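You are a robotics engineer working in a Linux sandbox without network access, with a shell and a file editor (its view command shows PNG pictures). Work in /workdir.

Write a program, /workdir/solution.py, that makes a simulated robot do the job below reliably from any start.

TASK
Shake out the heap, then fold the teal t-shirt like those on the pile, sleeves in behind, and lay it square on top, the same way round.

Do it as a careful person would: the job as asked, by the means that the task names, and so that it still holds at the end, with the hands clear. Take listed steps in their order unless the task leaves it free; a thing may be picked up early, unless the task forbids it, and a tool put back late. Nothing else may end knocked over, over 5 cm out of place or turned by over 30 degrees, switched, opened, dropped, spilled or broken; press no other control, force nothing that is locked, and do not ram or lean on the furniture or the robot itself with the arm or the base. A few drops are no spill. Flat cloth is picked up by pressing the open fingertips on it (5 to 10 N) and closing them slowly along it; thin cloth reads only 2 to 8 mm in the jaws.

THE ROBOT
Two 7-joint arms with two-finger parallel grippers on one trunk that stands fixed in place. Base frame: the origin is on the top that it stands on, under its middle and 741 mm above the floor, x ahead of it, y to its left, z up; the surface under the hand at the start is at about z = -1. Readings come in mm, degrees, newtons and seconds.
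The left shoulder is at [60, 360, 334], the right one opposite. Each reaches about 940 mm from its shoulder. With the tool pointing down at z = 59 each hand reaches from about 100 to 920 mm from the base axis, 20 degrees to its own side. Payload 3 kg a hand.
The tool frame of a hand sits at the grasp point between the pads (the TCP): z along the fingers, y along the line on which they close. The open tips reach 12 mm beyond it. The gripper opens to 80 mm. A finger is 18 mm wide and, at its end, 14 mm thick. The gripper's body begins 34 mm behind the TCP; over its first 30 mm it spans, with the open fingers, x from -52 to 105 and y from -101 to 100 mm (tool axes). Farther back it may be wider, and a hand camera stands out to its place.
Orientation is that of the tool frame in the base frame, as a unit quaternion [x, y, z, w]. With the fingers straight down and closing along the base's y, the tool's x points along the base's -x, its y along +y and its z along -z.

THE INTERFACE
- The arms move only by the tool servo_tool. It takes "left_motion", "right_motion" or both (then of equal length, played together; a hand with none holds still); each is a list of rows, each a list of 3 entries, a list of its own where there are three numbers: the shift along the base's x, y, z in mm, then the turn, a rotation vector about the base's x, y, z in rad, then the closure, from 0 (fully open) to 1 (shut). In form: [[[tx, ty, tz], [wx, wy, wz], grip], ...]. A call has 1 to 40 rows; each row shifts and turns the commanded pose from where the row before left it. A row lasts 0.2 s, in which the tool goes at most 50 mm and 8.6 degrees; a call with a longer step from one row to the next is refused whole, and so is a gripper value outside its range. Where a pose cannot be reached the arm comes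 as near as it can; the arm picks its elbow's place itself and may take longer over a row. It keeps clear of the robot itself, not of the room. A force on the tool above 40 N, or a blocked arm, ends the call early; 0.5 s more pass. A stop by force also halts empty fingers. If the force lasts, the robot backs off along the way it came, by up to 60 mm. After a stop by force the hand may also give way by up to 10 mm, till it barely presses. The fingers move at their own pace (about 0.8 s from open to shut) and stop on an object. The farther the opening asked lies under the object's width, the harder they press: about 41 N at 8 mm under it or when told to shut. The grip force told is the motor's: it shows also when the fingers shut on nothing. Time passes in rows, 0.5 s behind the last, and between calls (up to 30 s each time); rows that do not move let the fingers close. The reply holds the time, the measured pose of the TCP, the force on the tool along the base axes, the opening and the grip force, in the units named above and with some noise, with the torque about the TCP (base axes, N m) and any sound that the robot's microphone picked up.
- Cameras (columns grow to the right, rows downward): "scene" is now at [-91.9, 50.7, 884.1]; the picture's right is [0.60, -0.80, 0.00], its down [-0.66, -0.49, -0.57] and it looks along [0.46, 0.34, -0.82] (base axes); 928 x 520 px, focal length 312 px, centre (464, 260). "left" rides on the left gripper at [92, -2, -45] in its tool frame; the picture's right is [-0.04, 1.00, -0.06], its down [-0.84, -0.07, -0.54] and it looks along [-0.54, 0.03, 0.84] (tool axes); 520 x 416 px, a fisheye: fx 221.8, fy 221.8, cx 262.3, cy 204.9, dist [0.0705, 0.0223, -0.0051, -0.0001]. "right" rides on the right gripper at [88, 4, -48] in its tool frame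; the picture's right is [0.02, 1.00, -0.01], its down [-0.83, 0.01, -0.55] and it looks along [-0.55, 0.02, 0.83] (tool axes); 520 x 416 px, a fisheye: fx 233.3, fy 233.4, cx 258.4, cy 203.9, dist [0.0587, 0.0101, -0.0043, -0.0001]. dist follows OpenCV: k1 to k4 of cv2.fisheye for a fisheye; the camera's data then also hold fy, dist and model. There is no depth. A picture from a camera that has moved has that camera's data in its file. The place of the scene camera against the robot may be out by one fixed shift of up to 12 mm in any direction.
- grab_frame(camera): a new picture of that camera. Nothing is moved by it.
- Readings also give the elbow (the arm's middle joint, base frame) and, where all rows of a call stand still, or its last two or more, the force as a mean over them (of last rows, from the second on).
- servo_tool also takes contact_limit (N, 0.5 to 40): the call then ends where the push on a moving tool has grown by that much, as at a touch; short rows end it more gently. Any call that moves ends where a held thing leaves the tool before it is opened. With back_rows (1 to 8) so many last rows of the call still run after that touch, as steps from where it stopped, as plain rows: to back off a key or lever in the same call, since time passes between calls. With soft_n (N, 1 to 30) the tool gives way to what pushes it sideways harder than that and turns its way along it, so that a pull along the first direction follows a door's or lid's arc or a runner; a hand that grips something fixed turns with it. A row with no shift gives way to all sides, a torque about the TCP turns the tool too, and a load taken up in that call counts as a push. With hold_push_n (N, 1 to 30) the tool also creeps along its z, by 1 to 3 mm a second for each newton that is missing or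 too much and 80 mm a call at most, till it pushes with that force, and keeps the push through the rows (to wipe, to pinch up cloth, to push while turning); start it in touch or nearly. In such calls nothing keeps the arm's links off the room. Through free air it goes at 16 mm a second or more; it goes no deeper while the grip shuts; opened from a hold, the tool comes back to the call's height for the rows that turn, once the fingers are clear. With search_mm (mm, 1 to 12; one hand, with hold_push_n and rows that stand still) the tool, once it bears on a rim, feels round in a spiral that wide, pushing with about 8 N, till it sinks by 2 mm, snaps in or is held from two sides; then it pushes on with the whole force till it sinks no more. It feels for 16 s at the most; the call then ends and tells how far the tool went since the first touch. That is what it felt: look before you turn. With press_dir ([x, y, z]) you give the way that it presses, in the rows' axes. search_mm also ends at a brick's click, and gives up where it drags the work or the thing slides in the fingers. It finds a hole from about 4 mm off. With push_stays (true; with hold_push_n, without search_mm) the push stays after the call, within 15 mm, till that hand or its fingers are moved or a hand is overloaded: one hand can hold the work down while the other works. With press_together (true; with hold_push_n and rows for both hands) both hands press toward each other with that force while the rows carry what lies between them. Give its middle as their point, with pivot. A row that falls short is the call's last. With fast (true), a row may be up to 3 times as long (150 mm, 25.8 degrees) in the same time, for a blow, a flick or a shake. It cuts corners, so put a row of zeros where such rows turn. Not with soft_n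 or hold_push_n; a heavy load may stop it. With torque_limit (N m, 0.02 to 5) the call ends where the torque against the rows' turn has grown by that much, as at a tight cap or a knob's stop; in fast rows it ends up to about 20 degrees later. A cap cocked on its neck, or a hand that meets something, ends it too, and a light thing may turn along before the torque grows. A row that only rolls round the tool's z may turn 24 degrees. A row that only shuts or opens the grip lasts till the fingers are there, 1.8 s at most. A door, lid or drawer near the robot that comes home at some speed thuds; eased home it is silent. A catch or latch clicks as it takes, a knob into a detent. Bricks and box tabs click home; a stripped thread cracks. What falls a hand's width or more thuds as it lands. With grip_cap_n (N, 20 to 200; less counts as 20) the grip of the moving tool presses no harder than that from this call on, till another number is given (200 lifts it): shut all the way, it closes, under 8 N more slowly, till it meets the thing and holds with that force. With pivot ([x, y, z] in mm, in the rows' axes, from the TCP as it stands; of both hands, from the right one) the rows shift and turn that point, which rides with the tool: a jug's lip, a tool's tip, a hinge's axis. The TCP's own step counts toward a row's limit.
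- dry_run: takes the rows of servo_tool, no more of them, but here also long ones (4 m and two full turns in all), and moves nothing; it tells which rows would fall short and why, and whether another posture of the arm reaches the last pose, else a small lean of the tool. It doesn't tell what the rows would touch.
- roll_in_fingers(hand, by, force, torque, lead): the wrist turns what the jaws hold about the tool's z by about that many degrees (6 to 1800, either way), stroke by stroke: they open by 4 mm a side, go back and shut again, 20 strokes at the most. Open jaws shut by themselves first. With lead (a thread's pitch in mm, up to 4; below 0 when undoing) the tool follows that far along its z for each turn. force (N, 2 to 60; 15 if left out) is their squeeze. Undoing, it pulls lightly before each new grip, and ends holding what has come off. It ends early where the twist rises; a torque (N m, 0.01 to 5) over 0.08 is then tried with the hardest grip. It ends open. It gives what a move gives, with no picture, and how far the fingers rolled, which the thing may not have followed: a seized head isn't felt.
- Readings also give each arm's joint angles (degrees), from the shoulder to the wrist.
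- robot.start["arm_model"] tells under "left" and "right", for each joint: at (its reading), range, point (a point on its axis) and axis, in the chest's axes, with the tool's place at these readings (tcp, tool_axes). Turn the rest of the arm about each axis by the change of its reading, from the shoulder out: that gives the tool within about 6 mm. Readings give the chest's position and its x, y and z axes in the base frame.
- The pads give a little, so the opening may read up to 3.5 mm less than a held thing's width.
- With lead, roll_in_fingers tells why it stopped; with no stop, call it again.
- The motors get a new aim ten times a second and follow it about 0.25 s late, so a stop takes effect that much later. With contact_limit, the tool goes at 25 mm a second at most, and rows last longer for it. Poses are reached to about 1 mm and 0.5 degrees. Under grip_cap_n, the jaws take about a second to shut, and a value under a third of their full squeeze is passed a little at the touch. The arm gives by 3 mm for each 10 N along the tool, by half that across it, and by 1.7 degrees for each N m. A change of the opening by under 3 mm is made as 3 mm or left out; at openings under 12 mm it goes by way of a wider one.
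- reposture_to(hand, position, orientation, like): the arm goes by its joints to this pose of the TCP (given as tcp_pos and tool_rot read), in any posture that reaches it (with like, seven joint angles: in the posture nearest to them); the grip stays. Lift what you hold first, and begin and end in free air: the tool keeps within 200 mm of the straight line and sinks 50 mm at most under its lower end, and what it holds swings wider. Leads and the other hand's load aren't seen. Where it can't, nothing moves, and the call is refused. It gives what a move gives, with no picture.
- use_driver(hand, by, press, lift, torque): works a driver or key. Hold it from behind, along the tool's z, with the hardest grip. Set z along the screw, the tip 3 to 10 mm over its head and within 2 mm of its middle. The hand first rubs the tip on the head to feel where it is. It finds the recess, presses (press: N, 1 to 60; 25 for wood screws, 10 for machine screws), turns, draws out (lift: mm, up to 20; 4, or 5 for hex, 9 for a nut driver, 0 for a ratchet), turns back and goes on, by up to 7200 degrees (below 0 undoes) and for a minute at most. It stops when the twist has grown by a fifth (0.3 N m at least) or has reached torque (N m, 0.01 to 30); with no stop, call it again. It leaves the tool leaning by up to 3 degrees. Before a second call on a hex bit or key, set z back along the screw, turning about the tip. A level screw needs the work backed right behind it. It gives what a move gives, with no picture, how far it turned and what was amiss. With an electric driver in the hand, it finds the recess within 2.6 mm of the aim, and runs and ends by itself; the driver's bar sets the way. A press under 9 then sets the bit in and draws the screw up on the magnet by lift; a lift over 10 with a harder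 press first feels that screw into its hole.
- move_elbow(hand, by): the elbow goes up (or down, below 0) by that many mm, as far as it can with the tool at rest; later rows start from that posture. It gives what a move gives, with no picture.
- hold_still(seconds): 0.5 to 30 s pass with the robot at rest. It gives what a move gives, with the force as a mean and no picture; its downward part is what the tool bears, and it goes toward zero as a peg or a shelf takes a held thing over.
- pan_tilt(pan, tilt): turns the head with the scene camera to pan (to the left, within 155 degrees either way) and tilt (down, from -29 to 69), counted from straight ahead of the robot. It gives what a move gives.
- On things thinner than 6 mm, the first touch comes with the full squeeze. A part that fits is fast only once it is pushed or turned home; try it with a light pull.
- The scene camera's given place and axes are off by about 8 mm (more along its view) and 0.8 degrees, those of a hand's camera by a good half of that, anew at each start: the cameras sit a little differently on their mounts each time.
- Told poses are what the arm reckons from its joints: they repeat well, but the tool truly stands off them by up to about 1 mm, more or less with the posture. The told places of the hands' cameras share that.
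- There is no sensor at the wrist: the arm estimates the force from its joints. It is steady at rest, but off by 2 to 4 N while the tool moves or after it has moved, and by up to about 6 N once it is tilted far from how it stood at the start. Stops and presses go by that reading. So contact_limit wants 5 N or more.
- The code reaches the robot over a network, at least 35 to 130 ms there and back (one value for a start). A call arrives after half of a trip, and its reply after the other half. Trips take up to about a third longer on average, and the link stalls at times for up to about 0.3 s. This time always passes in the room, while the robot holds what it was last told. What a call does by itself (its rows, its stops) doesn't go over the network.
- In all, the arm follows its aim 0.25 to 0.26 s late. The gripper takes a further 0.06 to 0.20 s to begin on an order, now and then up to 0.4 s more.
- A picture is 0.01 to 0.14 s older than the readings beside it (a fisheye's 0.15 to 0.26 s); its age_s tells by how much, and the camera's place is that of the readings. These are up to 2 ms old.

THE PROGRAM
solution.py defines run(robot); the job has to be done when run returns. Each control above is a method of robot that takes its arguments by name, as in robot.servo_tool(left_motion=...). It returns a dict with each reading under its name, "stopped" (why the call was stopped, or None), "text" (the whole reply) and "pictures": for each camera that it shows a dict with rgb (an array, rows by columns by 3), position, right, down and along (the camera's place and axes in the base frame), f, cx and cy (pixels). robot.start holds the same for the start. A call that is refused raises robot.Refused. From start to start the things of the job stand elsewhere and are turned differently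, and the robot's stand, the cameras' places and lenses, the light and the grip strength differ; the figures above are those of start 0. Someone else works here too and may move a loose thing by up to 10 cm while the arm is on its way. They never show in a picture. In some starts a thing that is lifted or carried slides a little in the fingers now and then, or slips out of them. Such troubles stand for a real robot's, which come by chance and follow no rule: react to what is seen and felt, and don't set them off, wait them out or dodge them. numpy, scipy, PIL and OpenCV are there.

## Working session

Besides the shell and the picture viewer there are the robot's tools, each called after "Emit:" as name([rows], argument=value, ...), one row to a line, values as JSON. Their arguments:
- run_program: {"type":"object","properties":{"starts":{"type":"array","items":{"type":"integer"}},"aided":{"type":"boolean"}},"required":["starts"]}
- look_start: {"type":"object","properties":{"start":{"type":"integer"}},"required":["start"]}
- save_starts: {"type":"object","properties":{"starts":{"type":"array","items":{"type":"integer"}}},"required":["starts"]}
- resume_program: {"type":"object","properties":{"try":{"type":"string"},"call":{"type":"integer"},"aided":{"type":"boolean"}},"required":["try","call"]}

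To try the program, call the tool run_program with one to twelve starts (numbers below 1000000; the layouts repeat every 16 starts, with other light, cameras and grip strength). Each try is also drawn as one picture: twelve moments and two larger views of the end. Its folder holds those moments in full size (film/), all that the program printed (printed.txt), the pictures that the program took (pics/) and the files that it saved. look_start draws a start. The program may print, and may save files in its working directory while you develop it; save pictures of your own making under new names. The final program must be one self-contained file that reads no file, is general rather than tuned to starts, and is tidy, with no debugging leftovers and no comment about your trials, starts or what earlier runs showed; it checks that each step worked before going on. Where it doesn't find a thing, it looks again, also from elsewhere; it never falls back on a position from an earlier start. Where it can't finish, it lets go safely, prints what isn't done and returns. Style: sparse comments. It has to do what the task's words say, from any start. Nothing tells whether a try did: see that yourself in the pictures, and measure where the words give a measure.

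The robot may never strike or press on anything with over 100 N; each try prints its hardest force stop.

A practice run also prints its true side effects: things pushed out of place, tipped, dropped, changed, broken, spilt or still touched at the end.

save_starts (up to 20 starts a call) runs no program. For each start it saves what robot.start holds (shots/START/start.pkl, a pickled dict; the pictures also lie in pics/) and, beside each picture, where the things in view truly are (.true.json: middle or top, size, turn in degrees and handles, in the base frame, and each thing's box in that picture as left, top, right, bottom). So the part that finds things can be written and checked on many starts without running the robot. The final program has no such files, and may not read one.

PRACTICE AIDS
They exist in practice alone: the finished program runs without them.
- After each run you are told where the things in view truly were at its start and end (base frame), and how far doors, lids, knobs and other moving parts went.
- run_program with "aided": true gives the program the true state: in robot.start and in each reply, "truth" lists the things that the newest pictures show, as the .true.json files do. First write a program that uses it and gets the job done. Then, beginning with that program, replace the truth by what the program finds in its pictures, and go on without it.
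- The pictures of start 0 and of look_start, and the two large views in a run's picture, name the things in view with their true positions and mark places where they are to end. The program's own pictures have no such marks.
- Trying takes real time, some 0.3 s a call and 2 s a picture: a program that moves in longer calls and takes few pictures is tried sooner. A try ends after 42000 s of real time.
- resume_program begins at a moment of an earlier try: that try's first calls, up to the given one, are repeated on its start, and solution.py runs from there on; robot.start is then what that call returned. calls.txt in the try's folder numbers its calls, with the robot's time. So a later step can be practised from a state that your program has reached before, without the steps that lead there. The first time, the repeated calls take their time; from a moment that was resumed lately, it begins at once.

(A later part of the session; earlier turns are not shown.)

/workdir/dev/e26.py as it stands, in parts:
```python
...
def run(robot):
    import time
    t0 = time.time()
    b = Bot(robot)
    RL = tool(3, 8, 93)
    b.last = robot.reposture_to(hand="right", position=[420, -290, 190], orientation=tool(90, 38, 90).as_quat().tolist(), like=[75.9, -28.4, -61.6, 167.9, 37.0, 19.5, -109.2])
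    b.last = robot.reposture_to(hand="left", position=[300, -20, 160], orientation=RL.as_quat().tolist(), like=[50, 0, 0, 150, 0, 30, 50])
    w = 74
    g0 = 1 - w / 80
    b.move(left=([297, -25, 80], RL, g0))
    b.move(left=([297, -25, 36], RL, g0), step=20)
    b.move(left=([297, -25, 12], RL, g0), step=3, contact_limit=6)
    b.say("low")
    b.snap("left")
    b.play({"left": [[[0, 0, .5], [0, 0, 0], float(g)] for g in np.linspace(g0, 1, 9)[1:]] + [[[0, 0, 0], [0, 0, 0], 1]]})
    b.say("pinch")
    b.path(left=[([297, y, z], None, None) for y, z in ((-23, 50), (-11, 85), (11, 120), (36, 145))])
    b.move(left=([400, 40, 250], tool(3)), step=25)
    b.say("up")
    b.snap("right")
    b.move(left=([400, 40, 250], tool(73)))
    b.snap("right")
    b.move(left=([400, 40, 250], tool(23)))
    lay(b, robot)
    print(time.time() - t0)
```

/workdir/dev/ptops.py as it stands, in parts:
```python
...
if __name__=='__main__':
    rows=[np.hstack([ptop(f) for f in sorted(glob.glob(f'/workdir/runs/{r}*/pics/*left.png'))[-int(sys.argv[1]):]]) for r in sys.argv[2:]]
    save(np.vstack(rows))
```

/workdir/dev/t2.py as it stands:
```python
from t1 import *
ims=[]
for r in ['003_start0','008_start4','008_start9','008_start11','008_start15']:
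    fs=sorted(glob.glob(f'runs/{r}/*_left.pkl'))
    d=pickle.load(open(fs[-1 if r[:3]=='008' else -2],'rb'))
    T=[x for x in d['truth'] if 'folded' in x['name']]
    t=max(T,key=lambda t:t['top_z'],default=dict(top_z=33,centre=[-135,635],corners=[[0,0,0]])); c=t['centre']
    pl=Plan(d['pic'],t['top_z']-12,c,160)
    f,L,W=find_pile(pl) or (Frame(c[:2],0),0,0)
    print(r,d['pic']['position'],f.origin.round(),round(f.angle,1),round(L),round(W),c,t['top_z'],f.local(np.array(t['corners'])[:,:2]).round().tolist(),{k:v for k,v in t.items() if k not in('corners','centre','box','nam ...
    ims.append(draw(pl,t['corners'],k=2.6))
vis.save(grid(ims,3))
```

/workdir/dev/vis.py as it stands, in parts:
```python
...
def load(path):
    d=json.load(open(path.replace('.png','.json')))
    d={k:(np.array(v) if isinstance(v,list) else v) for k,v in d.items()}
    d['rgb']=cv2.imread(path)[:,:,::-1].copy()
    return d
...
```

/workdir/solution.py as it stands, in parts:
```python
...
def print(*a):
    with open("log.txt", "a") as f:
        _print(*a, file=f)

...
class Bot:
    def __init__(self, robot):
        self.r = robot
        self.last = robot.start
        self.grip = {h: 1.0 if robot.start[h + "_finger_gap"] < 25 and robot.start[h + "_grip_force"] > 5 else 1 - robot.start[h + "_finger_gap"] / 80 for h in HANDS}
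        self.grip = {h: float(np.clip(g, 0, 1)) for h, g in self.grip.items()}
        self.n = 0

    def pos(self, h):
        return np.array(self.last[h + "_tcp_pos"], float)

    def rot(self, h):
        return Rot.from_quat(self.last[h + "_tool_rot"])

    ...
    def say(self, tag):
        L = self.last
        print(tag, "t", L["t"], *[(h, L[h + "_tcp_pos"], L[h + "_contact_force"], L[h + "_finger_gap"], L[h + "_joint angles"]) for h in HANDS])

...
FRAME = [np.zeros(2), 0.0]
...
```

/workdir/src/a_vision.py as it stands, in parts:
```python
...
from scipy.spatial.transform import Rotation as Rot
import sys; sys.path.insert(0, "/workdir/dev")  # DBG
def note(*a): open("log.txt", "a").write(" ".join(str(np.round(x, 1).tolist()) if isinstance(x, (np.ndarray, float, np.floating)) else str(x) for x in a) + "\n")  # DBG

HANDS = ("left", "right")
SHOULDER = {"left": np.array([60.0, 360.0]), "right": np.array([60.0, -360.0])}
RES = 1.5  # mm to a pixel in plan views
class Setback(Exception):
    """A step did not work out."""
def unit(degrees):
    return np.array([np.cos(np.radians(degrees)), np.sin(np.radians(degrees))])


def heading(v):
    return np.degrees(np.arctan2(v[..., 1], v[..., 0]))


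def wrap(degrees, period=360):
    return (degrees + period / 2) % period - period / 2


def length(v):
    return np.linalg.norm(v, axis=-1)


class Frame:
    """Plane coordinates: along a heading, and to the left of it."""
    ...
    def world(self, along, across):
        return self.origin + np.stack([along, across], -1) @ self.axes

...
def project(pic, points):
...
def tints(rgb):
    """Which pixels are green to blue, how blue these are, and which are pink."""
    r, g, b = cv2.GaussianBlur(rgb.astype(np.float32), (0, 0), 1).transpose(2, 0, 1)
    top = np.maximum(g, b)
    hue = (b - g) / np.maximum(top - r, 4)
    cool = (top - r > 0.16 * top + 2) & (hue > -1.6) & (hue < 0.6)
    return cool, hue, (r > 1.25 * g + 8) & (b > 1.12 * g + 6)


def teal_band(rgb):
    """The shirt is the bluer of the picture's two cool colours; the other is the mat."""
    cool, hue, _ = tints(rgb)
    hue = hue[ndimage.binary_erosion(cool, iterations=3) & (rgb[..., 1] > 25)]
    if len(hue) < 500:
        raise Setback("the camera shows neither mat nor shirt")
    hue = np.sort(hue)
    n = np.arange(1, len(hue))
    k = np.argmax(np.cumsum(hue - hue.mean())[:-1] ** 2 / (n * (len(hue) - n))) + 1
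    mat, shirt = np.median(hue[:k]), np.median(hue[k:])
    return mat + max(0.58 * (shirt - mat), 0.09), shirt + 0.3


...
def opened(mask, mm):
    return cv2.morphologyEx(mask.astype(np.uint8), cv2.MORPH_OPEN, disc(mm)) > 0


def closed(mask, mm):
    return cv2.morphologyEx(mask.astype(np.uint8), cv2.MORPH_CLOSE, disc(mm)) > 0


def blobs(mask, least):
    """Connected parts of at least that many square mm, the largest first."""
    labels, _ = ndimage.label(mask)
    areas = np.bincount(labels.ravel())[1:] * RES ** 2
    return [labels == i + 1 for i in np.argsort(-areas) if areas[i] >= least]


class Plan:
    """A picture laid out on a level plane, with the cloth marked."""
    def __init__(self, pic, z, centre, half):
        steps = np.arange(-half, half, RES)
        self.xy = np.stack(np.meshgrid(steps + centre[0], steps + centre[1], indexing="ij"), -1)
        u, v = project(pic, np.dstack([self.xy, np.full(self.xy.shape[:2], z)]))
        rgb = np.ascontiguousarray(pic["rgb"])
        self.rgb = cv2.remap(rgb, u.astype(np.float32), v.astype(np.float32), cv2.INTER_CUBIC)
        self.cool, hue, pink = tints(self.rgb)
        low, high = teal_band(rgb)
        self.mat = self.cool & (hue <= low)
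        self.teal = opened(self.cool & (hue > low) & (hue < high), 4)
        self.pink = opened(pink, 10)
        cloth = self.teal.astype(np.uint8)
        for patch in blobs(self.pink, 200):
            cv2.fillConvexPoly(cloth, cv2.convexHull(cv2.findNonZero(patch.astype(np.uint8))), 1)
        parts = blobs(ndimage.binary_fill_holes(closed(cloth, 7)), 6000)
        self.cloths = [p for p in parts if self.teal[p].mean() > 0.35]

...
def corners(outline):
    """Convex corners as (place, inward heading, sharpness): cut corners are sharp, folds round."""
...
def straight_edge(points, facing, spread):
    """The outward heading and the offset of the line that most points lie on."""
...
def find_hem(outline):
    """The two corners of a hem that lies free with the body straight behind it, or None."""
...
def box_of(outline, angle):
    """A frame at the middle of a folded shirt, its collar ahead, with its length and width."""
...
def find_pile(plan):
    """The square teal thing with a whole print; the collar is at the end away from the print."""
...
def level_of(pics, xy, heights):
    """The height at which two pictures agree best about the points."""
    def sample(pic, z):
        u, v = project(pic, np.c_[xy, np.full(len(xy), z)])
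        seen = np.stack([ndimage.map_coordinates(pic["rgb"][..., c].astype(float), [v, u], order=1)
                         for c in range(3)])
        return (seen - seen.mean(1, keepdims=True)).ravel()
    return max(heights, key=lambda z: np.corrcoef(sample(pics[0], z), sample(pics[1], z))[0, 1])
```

View /tmp/a.png

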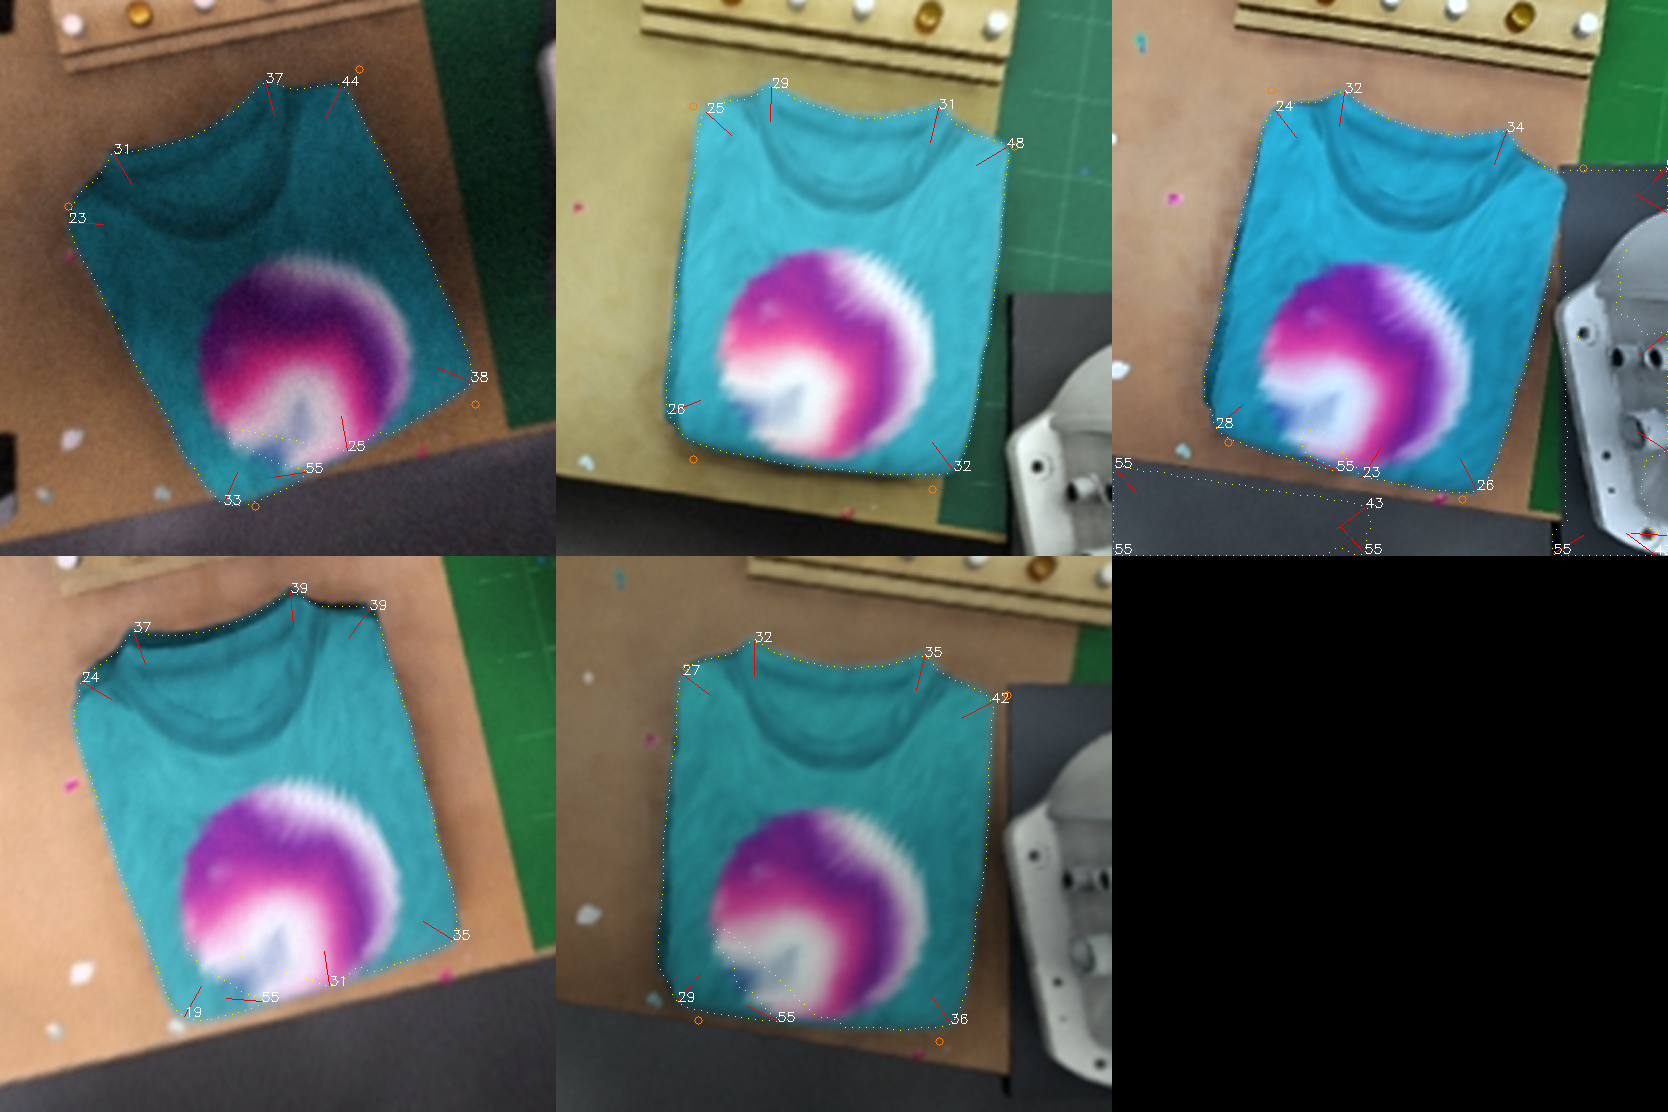

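```bash
cd /workdir && python3 - <<'E'
s=open('src/a_vision.py').read()
s=s.replace('''    """Which pixels are green to blue, how blue these are, and which are pink."""''','''    """How strongly green to blue the pixels are, how blue, and which are pink."""''')
s=s.replace('''    cool = (top - r > 0.16 * top + 2) & (hue > -1.6) & (hue < 0.6)
''','''    cool = (top - r) / (top + 4) * ((hue > -1.6) & (hue < 0.6))
''')
s=s.replace('''    hue = hue[ndimage.binary_erosion(cool, iterations=3) & (rgb[..., 1] > 25)]
    if len(hue) < 500:
        raise Setback("the camera shows neither mat nor shirt")
    hue = np.sort(hue)
''','''    keep = ndimage.binary_erosion(cool > 0.24, iterations=3) & (rgb[..., 1] > 25)
    if keep.sum() < 500:
        raise Setback("the camera shows neither mat nor shirt")
    order = np.argsort(hue[keep])
    hue, cool = hue[keep][order], cool[keep][order]
''')
s=s.replace("0.09), shirt + 0.3","0.09), shirt + 0.3, 0.5 * np.median(cool[k:])")
s=s.replace('''        self.cool, hue, pink = tints(self.rgb)
        low, high = teal_band(rgb)
        self.mat = self.cool & (hue <= low)
        self.teal = opened(self.cool & (hue > low) & (hue < high), 4)
''','''        cool, hue, pink = tints(self.rgb)
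        low, high, strong = teal_band(rgb)
        self.mat = (cool > 0.15) & (hue <= low)
        self.teal = opened((cool > strong) & (hue > low) & (hue < high), 4)
''')
s=s.replace('''        cloth = self.teal.astype(np.uint8)
        for patch in blobs(self.pink, 200):
            cv2.fillConvexPoly(cloth, cv2.convexHull(cv2.findNonZero(patch.astype(np.uint8))), 1)
''','''        cloth = self.teal | self.pink
        for patch in blobs(self.pink, 800):
            around = ndimage.distance_transform_edt(~patch) * RES < 60
            cloth |= closed(cloth, 100) & around & ~self.mat
''')
open('src/a_vision.py','w').write(s)
E
python3 dev/t2.py | cut -c1-110
cat > src/b_arms.py <<'E'


# ---------------------------------------------------------------- moving

# Outermost points of gripper, camera and wrist, in the tool frame.
HULL = np.array([(x, y, z) for x in (-30, 30) for y in (-102, 102) for z in (-34, -95)]
                + [(105, y, -55) for y in (-25, 25)] + [(-52, 0, -40), (0, -40, 12), (0, 40, 12)]
                + [(*(48 * unit(a)), -270) for a in range(0, 360, 45)], float)


def tilt(degrees, toward):
    """The turn that swings downward fingers toward a heading."""
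    return Rot.from_rotvec(np.r_[unit(toward - 90), 0] * np.radians(degrees))


def tool(yaw, pitch=0.0):
    """Fingers down with the camera behind the heading yaw; pitch lifts the camera."""
    return tilt(pitch, yaw + 180) * Rot.from_euler("z", yaw, degrees=True) * Rot.from_quat([0, 1, 0, 0])


def bearing(hand, xy):
    return heading(np.asarray(xy[:2]) - SHOULDER[hand])


def least_lean(hand, xy, z):
    """How far the fingers must point back at their own base for the elbow to reach."""
    leans = np.arange(-45.0, 75.0)
    c, s = unit(leans)
    out = length(xy - SHOULDER[hand]) + 210 * s - 88 * c
    tight = leans[np.hypot(np.maximum(out, 0), z + 210 * c + 88 * s - 334) < 240]
    return tight.max() + 1 if len(tight) else -45.0


class Arms:
    """Moves the hands through poses (position, rotation, finger gap or None)."""

    def __init__(self, robot):
        self.robot, self.state = robot, robot.start
        self.asked = {h: robot.start[h + "_finger_gap"] for h in HANDS}

    def place(self, hand):
        return np.array(self.state[hand + "_tcp_pos"], float)

    def turn(self, hand):
        return Rot.from_quat(self.state[hand + "_tool_rot"])

    def gap(self, hand):
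        return self.state[hand + "_finger_gap"]

    def holds(self, hand):
        return self.asked[hand] == 0 and 1.4 < self.gap(hand) < 35

    def shifted(self, hand, by=(0, 0, 0), gap=None):
        return self.place(hand) + by, self.turn(hand), gap

    def picture(self, camera):
        reply = self.robot.grab_frame(camera=camera)
        dbg.truth(reply)  # DBG
        return reply["pictures"][camera]

    def in_rows(self, ways, step):
        """One pose a row for each hand, in step with each other."""
        last = {h: (self.place(h), self.turn(h), self.asked[h]) for h in ways}
        rows = []
        for poses in zip(*ways.values()):
            legs = {h: (p - last[h][0], (r * last[h][1].inv()).as_rotvec(), last[h][2] if g is None else g)
                    for h, (p, r, g) in zip(ways, poses)}
            n = max(int(max(length(d) / step, length(w) / 0.14)) + 1 for d, w, _ in legs.values())
            for _ in range(n):
                last = {h: (last[h][0] + d / n, Rot.from_rotvec(w / n) * last[h][1], g)
                        for h, (d, w, g) in legs.items()}
                rows.append(last)
        return rows

    def go(self, ways, step=45.0, **options):
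        """Returns whether a touch ended the move; raises where it was cut short otherwise."""
        carrying = [h for h, way in ways.items() if self.holds(h) and not any(g for _, _, g in way)]
        rows = self.in_rows(ways, step)
        while rows:
            batch, motion = rows[:40], {}
            for h in ways:
                poses = [self.shifted(h)] + [row[h] for row in batch]
                motion[h + "_motion"] = [
                    [(b[0] - a[0]).tolist(), (b[1] * a[1].inv()).as_rotvec().tolist(),
                     float(np.clip(1 - b[2] / 80, 0, 1))] for a, b in zip(poses, poses[1:])]
            self.state = self.robot.servo_tool(**motion, **options)
            stopped = self.state["stopped"]
            number = re.search(r"row (\d+)", stopped or "")
            done = int(np.clip(int(number[1]), 1, len(batch))) if number else len(batch)
            self.asked.update({h: batch[done - 1][h][2] for h in ways})
            dbg.moved(self, ways, stopped)  # DBG
            if not all(self.holds(h) for h in carrying):
                raise Setback("the cloth slipped out of the fingers")
            if stopped and "left the tool" not in stopped:
                if "contact_limit" in options and "blocked" not in stopped:
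                    return True
                raise Setback(stopped)
            if not stopped and any(length(self.place(h) - batch[-1][h][0]) > 14 for h in ways):
                note(self.state["text"][:300])  # DBG
                raise Setback("an arm fell short of its pose")
            rest = rows[done:] or (rows[-1:] if stopped else [])
            rows = self.in_rows({h: [row[h] for row in rest] for h in ways}, step + 1)
        return False

    def straighten(self, hand):
        """Brings a drifted elbow back over the line from the shoulder to the hand."""
        joints = self.state[hand + "_joint angles"]
        if abs(joints[2]) < 20 and abs(joints[4]) < 50:
            return
        sign = -1 if hand == "left" else 1
        out = bearing(hand, self.place(hand))
        yaw = heading(-self.turn(hand).apply([1, 0, 0]))
        like = [sign * out, 0, 0, joints[3], 0, 55, sign * wrap(out - yaw)]
        try:
            self.state = self.robot.reposture_to(hand=hand, position=self.place(hand).tolist(), like=like,
                                                 orientation=self.turn(hand).as_quat().tolist())
        except self.robot.Refused:
            pass
        note("straighten", hand, joints, self.state[hand + "_joint angles"])  # DBG
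E
cat > src/c_job.py <<'E'


# ---------------------------------------------------------------- the job

LEDGE = 122.0  # bare table between the mat and the wall
SHIRT_LENGTH = 405.0  # hem to collar
JAWS = 44.0  # opening for a pinch


class Job:
    def __init__(self, robot):
        self.robot, self.arms = robot, Arms(robot)
        self.table = 0.0
        self.wall = None
        self.tried = []

    # ---- poses and looks

    def pose(self, hand, xy, height, yaw, pitch=0.0, gap=None):
        xy, out = np.asarray(xy, float), bearing(hand, xy)
        extra = least_lean(hand, xy, height) - pitch * np.cos(np.radians(yaw - out))
        return np.r_[xy, self.table + height], tilt(max(extra, 0), out + 180) * tool(yaw, pitch), gap

    def room(self, pose):
        """How far the hand stays from the wall."""
        if self.wall is None:
            return np.inf
        return -self.wall.local((pose[0] + pose[1].apply(HULL))[:, :2])[:, 0].max()

    def route(self, hand, goal):
        """Poses to a goal in the air, curving round the arm's own base."""
        start = self.arms.shifted(hand)
        a, b = (bearing(hand, p[0]) for p in (start, goal))
        spin = lambda angle: Rot.from_euler("z", angle, degrees=True)
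        base = np.r_[SHOULDER[hand], 0]
        (p, r), (q, s) = ((spin(-t).apply(e[0] - base), spin(-t) * e[1]) for t, e in ((a, start), (b, goal)))
        mid = -45 if hand == "left" else 45  # middle of the wrist's range
        u, v = (mid + wrap(heading(e.apply([0, 1, 0])) - 90 - mid) for e in (r, s))
        r, s = spin(-u) * r, spin(-v) * s
        way = []
        for k in np.linspace(0, 1, 7)[1:]:
            swing = spin(a + k * (b - a))
            lean = Rot.from_rotvec(k * (s * r.inv()).as_rotvec()) * r
            way.append((base + swing.apply(p + k * (q - p)), swing * spin(u + k * (v - u)) * lean, goal[2]))
        return way

    def travel(self, **goals):
        goals = {h: g for h, g in goals.items()
                 if length(g[0] - self.arms.place(h)) > 5 or (g[1] * self.arms.turn(h).inv()).magnitude() > 0.05}
        if goals:
            self.arms.go({h: self.route(h, g) for h, g in goals.items()})

    def rest(self, hand):
        out = 12 if hand == "left" else 8
        return self.pose(hand, SHOULDER[hand] + 300 * unit(out), 330, out)

    def park(self, *hands):
        self.travel(**{h: self.rest(h) for h in hands})
        for hand in hands:
            self.arms.straighten(hand)

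    def look(self, hand, xy, height, yaw=0.0, pitch=22.0):
        """A picture with that hand's camera over a place."""
        turn = tool(yaw, pitch)
        tcp = np.r_[xy, height] - turn.apply([90, 0, -46])
        pose = self.pose(hand, tcp[:2], tcp[2], yaw, pitch, 80)
        if self.room(pose) < 25:
            pose[0][:2] -= (25 - self.room(pose)) * self.wall.axes[0]
        self.travel(**{hand: pose})
        self.arms.straighten(hand)
        return self.arms.picture(hand)

    def overview(self, height=4.0):
        self.park("left")
        return Plan(self.look("right", np.array([350.0, 50.0]), 430), self.table + height, (400, 100), 560)

    def shirt_in(self, plan, near, within):
        for mask in plan.cloths:
            if length(plan.xy[mask].mean(0) - near) < within:
                return mask
        raise Setback("the shirt is not where it was")

    def survey(self):
        """Finds the mat's height, the wall behind it and a free place to work."""
        self.robot.pan_tilt(pan=6, tilt=52)
        self.park("left")
        pic = self.look("right", np.array([350.0, 50.0]), 430)
        plan = Plan(pic, self.table, (400, 100), 560)
        clear = ndimage.distance_transform_edt(closed(plan.mat, 20)) * RES
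        spot = plan.xy.reshape(-1, 2)[np.argmax(np.minimum(clear, 150) - 0.1 * length(plan.xy - (380, 0)))]
        self.feel_table(spot)
        plan = Plan(pic, self.table, (400, 100), 560)
        mats = blobs(closed(opened(plan.mat | plan.teal, 10), 20), 100000)
        if not mats:
            raise Setback("the mat was not found")
        rim = plan.outline(mats[0])
        angle, offset = straight_edge(rim[(rim[:, 0] > 380) & (np.abs(rim[:, 1] - 80) < 330)], 0, 25)
        self.wall = Frame((offset + LEDGE) * unit(angle), angle)
        inside = (plan.xy[..., 0] > 260) & (plan.xy @ unit(angle) < offset - 20) & (plan.xy[..., 1] < 0)
        things = plan.xy[opened(inside & ~mats[0], 25)]
        self.work = Frame((500, np.clip(things[:, 1].max(initial=-400) + 240, 35, 130)), 0.4 * angle)
        note("survey", self.table, "wall", angle, offset, "work", self.work.origin)  # DBG
        dbg.show("survey", plan, [self.wall.world(-LEDGE, y) for y in range(-300, 400, 50)] + [self.work.origin])  # DBG

    def feel_table(self, xy):
        yaw = bearing("right", xy)
        self.arms.go({"right": [self.pose("right", xy, h, yaw, gap=JAWS) for h in (150, 34)]})
        if not self.arms.go({"right": [self.pose("right", xy, -14, yaw)]}, step=2.5, contact_limit=7):
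            raise Setback("the table was not felt")
        self.table = self.arms.place("right")[2] - 12
        self.arms.go({"right": [self.pose("right", xy, 160, yaw)]})

    def over_pile(self, shift=0.0):
        yaw = bearing("left", self.pile.origin)
        return self.look("left", self.pile.origin + shift * unit(yaw - 90), 330, yaw, 28)

    def measure_pile(self):
        for out in (90, 65, 120, 40):
            xy = SHOULDER["left"] + 270 * unit(out)
            found = find_pile(Plan(self.look("left", xy, 400, out, 28), self.table + 25, xy, 400))
            if found:
                self.pile = found[0]
                pics = [self.over_pile(), self.over_pile(110)]
                a, b = np.mgrid[-80:30:3, -55:55:3].reshape(2, -1)
                self.pile_top = level_of(pics, self.pile.world(a, b), self.table + np.arange(10, 120.0)) - self.table
                if self.locate_pile(pics[0]):
                    return
        raise Setback("the pile was not found")

    def locate_pile(self, pic):
        plan = Plan(pic, self.table + self.pile_top - 12, self.pile.origin, 260)
        found = find_pile(plan)
        if found:
            self.pile, self.long, self.wide = found
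            self.side = np.sign(self.pile.local(SHOULDER["left"])[1])
            note("pile", self.pile.origin, self.pile.angle, self.long, self.wide, self.pile_top)  # DBG
        dbg.show("pile", plan)  # DBG
        return found is not None

    def find_shirt(self):
        """The shirt's outline, seen from straight above."""
        def others(plan):
            middles = [plan.xy[mask].mean(0) for mask in plan.cloths]
            return [m for m in middles if length(m - self.pile.origin) > 130 and self.wall.local(m)[0] < 0]

        plan = self.overview()
        middles = others(plan)
        if not middles or length(middles[0] - (350, 50)) > 110:
            self.park("right")
            for xy in middles[:1] + [SHOULDER["left"] + 330 * unit(a) for a in (0, -50, 45)]:
                for _ in range(3):
                    pic = self.look("left", xy, 330, np.clip(bearing("left", xy), -30, 60), 16)
                    plan = Plan(pic, self.table + 4, xy, 420)
                    middles = others(plan)
                    if not middles or length(middles[0] - xy) < 45:
                        break
                    xy = middles[0]
                if middles:
                    break
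            else:
                raise Setback("the shirt was not found")
        dbg.show("shirt", plan)  # DBG
        return plan.outline(self.shirt_in(plan, middles[0], 1))

    # ---- taking hold

    def grip_pose(self, hand, xy, wanted, layers=1):
        """The pose nearest to a wanted yaw in which both fingertips just bear on the cloth."""
        out, need = bearing(hand, xy), least_lean(hand, xy, 15)
        options = []
        for yaw in wanted + np.arange(-180, 180, 5):
            off = abs(wrap(yaw - out))
            least = need / max(np.cos(np.radians(off)), 0.05)
            for pitch in (max(least, 0), -20):
                c, s = unit(abs(pitch))
                pose = (np.r_[xy, self.table + 12 * c + 9 * s + 1 + 2 * layers], tool(yaw, pitch), JAWS)
                if off <= 100 and least <= pitch <= 40 and self.room(pose) > 10:
                    options.append((abs(wrap(yaw - wanted)) + 0.5 * abs(pitch) + 3 * max(pitch - 22, 0), pose))
        if not options:
            raise Setback("the cloth lies where no hand can take it")
        return min(options, key=lambda option: option[0])[1]

    def pinch(self, grips, above=70.0):
        """grips: hand -> (pose, heading into the cloth or None). The inner finger stays put."""
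        self.travel(**{h: self.hover(h, pose, above) for h, (pose, _) in grips.items()})
        for depth in (0.0, 2.0, 3.5):
            ways = {}
            for hand, ((p, turn, gap), inward) in grips.items():
                axis = np.r_[turn.apply([0, 1, 0])[:2], 0]
                slide = axis * (0 if inward is None else np.round(axis[:2] @ unit(inward))) * (gap / 2 - 2)
                low = p - (0, 0, depth)
                ways[hand] = [(low + (0, 0, z), turn, gap) for z in (30, 12, 6, 2, 0)]
                ways[hand] += [(low + k * slide + (0, 0, 0.6 * k), turn, gap * (1 - k))
                               for k in (*np.linspace(0, 1, 7)[1:], 1)]
            self.arms.go(ways)
            grips = {h: g for h, g in grips.items() if not self.arms.holds(h)}
            if not grips:
                return
        raise Setback("the fingers closed on nothing")

    def hover(self, hand, pose, above):
        p, turn, gap = pose
        out = bearing(hand, p)
        have = np.degrees(np.arcsin(-turn.apply([0, 0, 1])[:2] @ unit(out)))
        extra = max(least_lean(hand, p[:2], p[2] + above) - have, 0)
        return p + (0, 0, above), tilt(extra, out + 180) * turn, gap

    def rise(self, *hands, by=100.0):
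        self.arms.go({h: [self.hover(h, self.arms.shifted(h), by)] for h in hands})

    def let_go(self):
        """Lowers whatever is held, opens the hands and lifts them clear."""
        for hand in HANDS:
            try:
                if self.arms.holds(hand) and self.arms.place(hand)[2] > 130:
                    held = [h for h in HANDS if self.arms.holds(h)]
                    self.arms.go({h: [self.hover(h, self.arms.shifted(h), 90 - self.arms.place(h)[2])] for h in held})
            except (Setback, self.robot.Refused):
                pass
            try:
                self.arms.go({hand: [self.arms.shifted(hand, gap=60)]})
                if self.arms.place(hand)[2] < 190:
                    self.rise(hand, by=200 - self.arms.place(hand)[2])
            except (Setback, self.robot.Refused):
                pass

    # ---- spreading out

    def abreast(self, frame, half, *stops, yaw=0.0, gap=None):
        """Ways for both hands side by side; stops are (along, height, pitch)."""
        return {h: [self.pose(h, frame.world(a, s * half), z, frame.angle - s * yaw, pitch, gap)
                    for a, z, pitch in stops] for h, s in zip(HANDS, (1, -1))}

    def span(self):
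        return length((self.arms.place("left") - self.arms.place("right"))[:2]) / 2

    def farthest(self, frame, half, pitch):
        poses = self.abreast(frame, half, (0, 60, pitch))
        return min(self.room(way[0]) for way in poses.values()) - 14

    def nearest(self, frame, half, radius):
        along = np.arange(-350.0, 0)
        clear = [length(frame.world(along, s * half + 0 * along) - SHOULDER[h]) > radius for h, s in zip(HANDS, (1, -1))]
        return along[np.argmax(clear[0] & clear[1])]

    def hang(self, height, least, spread):
        """Lifts the cloth between the hands over the work place, draws it taut and shakes it."""
        arms = self.arms
        self.rise(*HANDS, by=170)
        arms.go(self.abreast(self.work, max(self.span(), least), (-110, height, 0)))
        for hand in HANDS:
            arms.straighten(hand)
        if spread:
            arms.go(self.abreast(self.work, 270, (-110, height, 0)), step=5, contact_limit=5)
        half = self.span() - (5 if spread else 0)
        beats = [(-110, height + z, 0) for z in (0, 70, 70, 0, 0, 70, 70, 0, 0)]
        arms.go(self.abreast(self.work, half - 2, *beats), step=140, fast=True)
        return half

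    def pick_corners(self, outline):
        """Two sharp corners far apart, and not the pair that was laid down last."""
        tips = corners(outline)
        pairs = []
        for a in tips:
            for b in tips:
                apart = a[0] - b[0]
                reach = [length(c[0] - SHOULDER[h]) for h, c in zip(HANDS, (a, b))]
                if length(apart) > 150 and abs(heading(apart) - 90) < 90 and 140 < min(reach) <= max(reach) < 870:
                    again = all(any(length(c[0] - p) < 60 for p in self.tried) for c in (a, b))
                    pairs.append((length(apart) + 2 * (a[2] + b[2]) - 300 * again, a, b))
        if not pairs:
            raise Setback("the shirt shows no corners to take")
        return dict(zip(HANDS, max(pairs, key=lambda pair: pair[0])[1:]))

    def shake_out(self, outline):
        """Takes the shirt by two corners, shakes it and draws it out on the mat."""
        arms = self.arms
        tips = self.pick_corners(outline)
        spots = {h: c[0] + 24 * unit(c[1]) for h, c in tips.items()}
        across = heading(spots["left"] - spots["right"])
        note("corners", spots["left"], spots["right"])  # DBG
        away = SHOULDER["left"] + 310 * unit(max(bearing("left", spots["left"]), 12))
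        self.travel(left=self.pose("left", away, 320, bearing("left", away)))
        self.pinch({"right": (self.grip_pose("right", spots["right"], across - 45), tips["right"][1])}, above=150)
        back = spots["right"] - 25 * unit(across)
        arms.go({"right": [self.pose("right", back, 60, across, -25)]}, step=20)
        self.pinch({"left": (self.grip_pose("left", spots["left"], across - 135), None)}, above=150)
        half = self.hang(430, 140, True)
        far = Frame(self.work.origin, self.wall.angle)
        start = min(self.farthest(far, half, -10), 100)
        end = max(self.nearest(self.work, half, 185), -290)
        there = self.abreast(far, half, (start - 30, 400, -10), (start, 330, -10), (start, 310, -10))
        back = self.abreast(self.work, half, (start - 200, 110, 0), (end + 40, 80, 0), (end, 30, 0))
        arms.go({h: there[h] + back[h] for h in HANDS}, step=40)
        self.tried = [arms.place(h)[:2] for h in HANDS]
        arms.go({h: [arms.shifted(h, gap=46)] for h in HANDS})
        self.rise(*HANDS)

    # ---- folding

    def print_shows(self, frame, along, height):
        """Whether the side of the hanging shirt that faces the robot is its front."""
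        pic = self.arms.picture("scene")
        across, down = np.mgrid[-60:60:5, 190:330:5].reshape(2, -1)
        u, v = project(pic, np.c_[frame.world(along + 0 * across, across), self.table + height - down])
        pink = ndimage.map_coordinates(tints(pic["rgb"])[2], [v, u], order=0)
        note("pink", float(pink.mean() * 100))  # DBG
        return pink.mean() > 0.06

    def fold_hem(self, hem):
        """Spreads the shirt face down by its hem and brings the hem up to the collar."""
        arms, work = self.arms, self.work
        tips = dict(zip(HANDS, sorted(hem, key=lambda c: -c[0][1])))
        across = heading(tips["left"][0] - tips["right"][0])
        self.pinch({h: (self.grip_pose(h, c[0] + 30 * unit(c[1]), across - 180 * (h == "left")), c[1])
                    for h, c in tips.items()})
        half = self.hang(450, 125, length(tips["left"][0] - tips["right"][0]) < 300)
        way = -1 if self.print_shows(work, -110, 450) else 1
        hanging = SHIRT_LENGTH - 20
        near, far = self.nearest(work, half, 195), self.farthest(work, half, -20)
        if way > 0:
            first, last = near, min(far, near + hanging + 50)
        else:
            first, last = min(far, near + hanging + 50), near
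        short = max(hanging + 15 - abs(last - first), 0)
        pitch = lambda a: -20 * np.clip((a + 60) / 80, 0, 1)
        stops = [(first, 450), (first, hanging + 25), (first + 40 * way, hanging - 15),
                 (last - 45 * way, 75 + short), (last, 24 + 1.5 * short)]
        arms.go(self.abreast(work, half, *[(a, z, pitch(a)) for a, z in stops]), step=35)
        arms.picture("scene")  # DBG
        fold = -50 if way > 0 else -190
        drawn = np.clip(fold + 95 * way, near, far)
        arms.go(self.abreast(work, half, (drawn, 190, pitch(drawn)), (fold + 20 * way, 205, 15 * way)), step=35)
        collar = self.collar_at(fold - 210 * way, way)
        end = collar + way * (2 * self.long - SHIRT_LENGTH + 45)
        stops = [(end + way * a, z, 0) for a, z in ((165, 170), (130, 155), (95, 135), (60, 105), (30, 70), (0, 28))]
        arms.go(self.abreast(work, half, *stops, yaw=85))
        arms.go({h: [arms.shifted(h, gap=36)] for h in HANDS})
        stops = [(end - way * a, z, 0) for a, z in ((20, 28), (40, 32), (40, 110))]
        arms.go(self.abreast(work, half, *stops, yaw=85))
        return work.angle + 90 + 90 * way

    def collar_at(self, expected, way):
        """Where the collar lies along the work place while the hem is held up."""
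        found = []
        for hand in HANDS:
            plan = Plan(self.arms.picture(hand), self.table + 4, self.work.world(expected, 0), 330)
            dbg.show("collar", plan)  # DBG
            if plan.cloths:
                along, across = self.work.local(plan.outline(plan.cloths[0])).T
                edge = along[(np.abs(across) < 62) & (np.abs(along - expected) < 110)]
                found += [edge.mean()] if len(edge) > 80 else []
        note("collar", expected, np.array(found))  # DBG
        if not found:
            raise Setback("the collar was not seen")
        return np.mean(found)

    def halved(self, angle):
        """The frame of the halved shirt, from the middle of its fold to its collar, and its cuffs."""
        plan = self.overview(8)
        dbg.show("halved", plan)  # DBG
        outline = plan.outline(self.shirt_in(plan, self.work.world(-140, 0), 200))
        back = outline[(outline - outline.mean(0)) @ unit(angle) < 0]
        facing, offset = straight_edge(back, angle + 180, 20)
        frame = Frame(offset * unit(facing), facing - 180)
        along, across = frame.local(outline).T
        band = across[(along > 12) & (along < 35)]
        frame = Frame(frame.world(0, (band.min() + band.max()) / 2), frame.angle)
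        local = frame.local(outline)
        along, across = local.T
        long = along[(np.abs(across) < 62) & (along > 60)].mean()
        cuffs = {s: local[np.argmax(s * across + 0.3 * along)] for s in (1, -1)}
        note("halved", frame.origin, frame.angle, "long", long, "body", np.ptp(band), cuffs[1], cuffs[-1])  # DBG
        if abs(long - self.long) > 30 or np.ptp(band) < 290 or min(abs(c[1]) for c in cuffs.values()) < 195:
            raise Setback("the shirt did not lie flat")
        return frame, cuffs

    def fold_side(self, frame, cuff, crease, height):
        """Lays one side over by its cuff, so that its fold lies that far from the middle."""
        arms, side = self.arms, np.sign(cuff[1])
        inward = frame.angle - 90 * side
        hand = "left" if unit(inward)[1] < 0 else "right"
        square, skew = wrap(frame.angle, 180), 15 * side
        along = cuff[0] - 23
        self.park("right" if hand == "left" else "left")
        self.pinch({hand: (self.grip_pose(hand, frame.world(along, cuff[1] - 28 * side), square + skew), inward)})
        start = frame.local(arms.place(hand)[:2])
        end = np.array([along - 5, side * (2 * crease + 38) - cuff[1]])
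        arms.go({hand: [self.pose(hand, frame.world(*(start + k * (end - start))),
                                  16 + k * (height - 16) + 85 * np.sin(np.pi * k), square + skew * (1 - 1.8 * k))
                        for k in np.linspace(0.1, 1, 10)]})
        arms.go({hand: [arms.shifted(hand, gap=32)]})
        sweep = np.r_[35 * unit(inward), 4]
        arms.go({hand: [arms.shifted(hand, by) for by in (sweep / 2, sweep, sweep + (0, 0, 90))]})

    def packet(self, angle):
        plan = self.overview(12)
        dbg.show("packet", plan)  # DBG
        outline = plan.outline(self.shirt_in(plan, self.work.world(-140, 0), 200))
        frame, long, wide = box_of(outline, angle)
        note("packet", frame.origin, frame.angle, long, wide)  # DBG
        if abs(long - self.long) > 35 or not 120 < wide < 200:
            raise Setback("the sides did not fold square")
        return frame, long, wide

    # ---- stacking

    def on_pile(self, along, out, height, lean, gap=None):
        """A pose over the pile; out counts away from the arm, which the fingers lean toward."""
        xy = self.pile.world(along, -self.side * out)
        turn = tilt(lean, self.pile.angle + 90 * self.side) * tool(self.pile.angle)
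        return np.r_[xy, self.table + self.pile_top + height], turn, gap

    def stack(self, frame, wide):
        """Takes the packet by one side, through the cuff, and turns it over onto the pile."""
        arms, side = self.arms, self.side
        jaws, along = dbg.var("jaws", 70), dbg.var("along", 5)
        across = side * (wide / 2 + 4 - jaws / 2)
        turn = tilt(8, frame.angle - 90 * side) * tool(frame.angle)
        at = lambda inward, z, gap=None: (np.r_[frame.world(along, across - side * inward), self.table + z], turn, gap)
        self.travel(left=self.hover("left", at(0, 20, jaws), 110))
        arms.go({"left": [at(0, z) for z in (60, 38, 32, 26, 22, 20)]
                 + [at(0, 20 + 3 * k, jaws * (1 - k)) for k in (*np.linspace(0, 1, 9)[1:], 1)]})
        if not arms.holds("left"):
            raise Setback("the fingers missed the folded shirt")
        arms.go({"left": [self.hover("left", at(*p), 0) for p in ((2, 50), (14, 85), (36, 120), (61, 145), (70, 280))]})
        arms.picture("scene")  # DBG
        self.travel(left=self.hover("left", self.on_pile(along, 90, 260, 0), 0))
        shift = dbg.var("shift", 0)
        stops = [(0, 230, 35), (-30, 210, 45), (-60, 190, 55), (-85, 170, 60)]
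        arms.go({"left": [self.on_pile(along, s + shift, z, lean) for s, z, lean in stops]})
        arms.state = self.robot.hold_still(seconds=0.8)
        arms.picture("left")  # DBG
        stops = [(-85, 145, 60), (-85, 128, 60), (-72, 120, 60), (-50, 115, 60), (-25, 105, 58),
                 (0, 88, 54), (15, 70, 50), (25, 55, 46), (30, 44, 42)]
        arms.go({"left": [self.on_pile(along, s + shift, z, lean) for s, z, lean in stops]})
        arms.go({"left": [arms.shifted("left", gap=48)]})
        stops = [(50, 48, 40), (80, 55, 40), (100, 110, 30)]
        arms.go({"left": [self.on_pile(along, s + shift, z, lean) for s, z, lean in stops]})

    def tidy(self):
        plan = Plan(self.over_pile(), self.table + self.pile_top + 20, self.pile.origin, 200)
        dbg.pile("laid", self, plan)  # DBG
        art = opened(plan.cloths[0] & ~plan.teal, 20)
        out = -self.side * self.pile.local(plan.xy[art])[:, 1]
        off = out.max() - 60
        pull = np.clip(-off - 5, 15, 70)
        note("print", out.min(), out.max(), "pull", pull)  # DBG
        along, s = dbg.var("pull_at", -15), 30
        lean = max(12, least_lean("left", self.pile.world(along, -self.side * s), 70) - 3)
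        at = lambda s, z, gap=None: self.on_pile(along, s, z, lean, gap)
        self.travel(left=self.hover("left", at(s, 28, JAWS), 70))
        self.arms.go({"left": [at(s, z) for z in (55, 40, 28)]
                      + [at(s, 28 + k, JAWS * (1 - k)) for k in (*np.linspace(0, 1, 6)[1:], 1)]})
        self.arms.go({"left": [at(s + k * pull, z) for k, z in ((0.1, 42), (0.35, 50), (0.65, 48), (0.9, 40), (1, 34))]})
        self.arms.go({"left": [self.arms.shifted("left", gap=40)]})
        self.arms.go({"left": [at(s + pull + d, z) for d, z in ((20, 36), (40, 40), (40, 90))]})
        plan = Plan(self.over_pile(), self.table + self.pile_top + 20, self.pile.origin, 200)
        dbg.pile("pulled", self, plan)  # DBG

    def attempt(self):
        for _ in range(3):
            outline = self.find_shirt()
            hem = find_hem(outline)
            if hem:
                break
            self.shake_out(outline)
        else:
            raise Setback("the hem did not come free")
        frame, cuffs = self.halved(self.fold_hem(hem))
        self.fold_side(frame, cuffs[self.side], dbg.var("near", 74), 32)
        self.fold_side(frame, cuffs[-self.side], dbg.var("far", 82), 36)
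        frame, _, wide = self.packet(frame.angle)
        self.park("right")
        if not self.locate_pile(self.over_pile()):
            self.measure_pile()
        dbg.FRAME[:] = self.pile.origin, self.pile.angle  # DBG
        self.stack(frame, wide)
        self.tidy()


def run(robot):
    job = Job(robot)
    try:
        job.survey()
        job.measure_pile()
        job.attempt()
    except (Setback, robot.Refused) as trouble:
        note("SETBACK", trouble, __import__("traceback").format_exc())  # DBG
        job.let_go()
        print("Not done:", trouble)
E
cat > dev/dbg.py <<'E'
import os, re, sys, time, json, pickle
import numpy as np, cv2
T0 = time.time(); N = [0]; FRAME = [np.zeros(2), 0.0]; LAST = [None]
START = int((re.search(r"start(\d+)", os.getcwd()) or [0, 0])[1])
def log(*a): open("log.txt", "a").write(" ".join(map(str, a)) + "\n")
def var(name, default):
    v = json.load(open("/workdir/dev/vars.json")).get(name)
    if v is None: return default
    v = v.get(str(START), default) if isinstance(v, dict) else v[START % len(v)]
    log("VAR", name, v); return v
def fmt(t):
    c, a = FRAME[0], np.radians(FRAME[1])
    M = np.array([[np.cos(a), np.sin(a)], [-np.sin(a), np.cos(a)]])
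    f = lambda p: "(%d,%d,%d)" % (*(M @ (np.array(p[:2]) - c)), p[2])
    s = "corners " + "".join(map(f, t["corners"])) + " top %d" % t["top_z"]
    return s + (" own " + "".join(map(f, t["own_corners"])) + " neck " + f(t["neck"]) + " open %.2f" % t["lies_open"] if "neck" in t else "")
def truth(rep):
    for t in rep.get("truth") or []:
        if t["name"] == "teal t-shirt": log("   truth", fmt(t)); LAST[0] = t
        elif "folded" in t["name"]: log("   piletruth", fmt(t))
def moved(arms, ways, stopped):
    s = arms.state; f = sys._getframe(2)
    log("  .%s<%s t=%.0f/%d" % (f.f_code.co_name, f.f_back.f_code.co_name, s["t"], time.time() - T0),
        *["%s%s g%.1f f%s q%s" % (h[0], np.round(s[h + "_tcp_pos"]).astype(int).tolist(), s[h + "_finger_gap"], np.round(s[h + "_contact_force"]).astype(int).tolist(), np.round(s[h + "_joint angles"]).astype(int).tolist()) for h in ways], "STOP " + stopped[:90] if stopped else "")
def show(tag, pl, marks=()):
    im = pl.rgb[::-1, ::-1].copy()
    P = lambda p: tuple(int(v) for v in ((pl.xy[-1, -1] - np.array(p[:2])) / 1.5 + .5)[::-1])
    for c in pl.cloths:
        for p in pl.outline(c)[::6]: cv2.circle(im, P(p), 0, (255, 255, 0), -1)
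    for m in marks: cv2.circle(im, P(m), 3, (255, 0, 0), 1)
    if tag in ("shirt", "halved", "packet") and pl.cloths:
        c = P(pl.xy[pl.cloths[0]].mean(0)); im = cv2.getRectSubPix(im, (400, 400) if tag != "packet" else (220, 220), c)
    N[0] += 1; cv2.imwrite("dbg_%02d_%s.png" % (N[0], tag), im[..., ::-1])
def pile(tag, job, pl):
    g = np.arange(150, -150, -.75); T, S = np.meshgrid(g, g, indexing="ij")
    ij = ((job.pile.world(T, S) - pl.xy[0, 0]) / 1.5).astype(np.float32)
    im = cv2.remap(pl.rgb, ij[..., 1], ij[..., 0], cv2.INTER_CUBIC)
    q = lambda s, t: (int((150 - s) / .75), int((150 - t) / .75))
    cv2.rectangle(im, q(job.wide / 2, job.long / 2), q(-job.wide / 2, -job.long / 2), (255, 255, 0), 1)
    N[0] += 1; cv2.imwrite("dbg_%02d_%s.png" % (N[0], tag), im[..., ::-1])
E
sed -i 's|^import sys; sys.path.insert(0, "/workdir/dev")  # DBG|import sys; sys.path.insert(0, "/workdir/dev"); import dbg  # DBG|' src/a_vision.py
echo '{}' > dev/vars.json
cat > dev/build.sh <<'E'
cd /workdir && cat src/a_vision.py src/b_arms.py src/c_job.py > solution.py && python3 -c "import ast;ast.parse(open('/workdir/solution.py').read())"
E
cat > dev/m.py <<'E'
# m.py RUN tag[,tag] cols width : montage of debug pictures
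import sys,glob,re,cv2,numpy as np
run,tags,cols,w=sys.argv[1],sys.argv[2].split(','),int(sys.argv[3]),int(sys.argv[4])
ims=[]
for d in sorted([x for r in run.split(',') for x in glob.glob(f'/workdir/runs/{r}*')],key=lambda d:int(d.split('start')[1])):
    for f in sorted(glob.glob(d+'/dbg_*.png')):
        if f[:-4].split('_')[-1] in tags:
            im=cv2.resize(cv2.imread(f),(w,w),interpolation=cv2.INTER_AREA)
            k=np.clip(170/np.percentile(im.max(2),90),1,2.2); im=np.clip(im*k,0,255).astype(np.uint8)
            cv2.putText(im,d.split('start')[1]+' '+f.split('dbg_')[1][:-4],(3,14),0,.45,(255,255,255),1); ims.append(im)
while len(ims)%cols: ims.append(ims[0]*0)
cv2.imwrite('/tmp/a.png',np.vstack([np.hstack(ims[i:i+cols]) for i in range(0,len(ims),cols)]))
E
bash dev/build.sh
```

```text
003_start0 [-38.6 644.2 304.9] [-82. 632.] 27.4 206 177 [-76.0, 629.0, 28.0] 39.0 [[-107.0, 67.0], [-113.0, -7
008_start4 [ 43.5 634.2 339.3] [153. 563.] -9.6 208 181 [159.0, 564.0, 22.0] 33.0 [[-111.0, 65.0], [-105.0, -7
008_start9 [ 36.4 638.4 337.7] [ 63. 573.] -15.8 205 178 [75.0, 569.0, 29.0] 40.0 [[-99.0, -76.0], [103.0, -92
008_start11 [ 45.6 634.7 346.7] [-118.  642.] 16.5 217 182 [-135, 635] 33 [[-70.0, -649.0]] {'top_z': 33}
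008_start15 [ 37.7 631.1 346.8] [ 57. 574.] -5.8 208 182 [61.0, 569.0, 27.0] 38.0 [[-110.0, 62.0], [-108.0, -7
```

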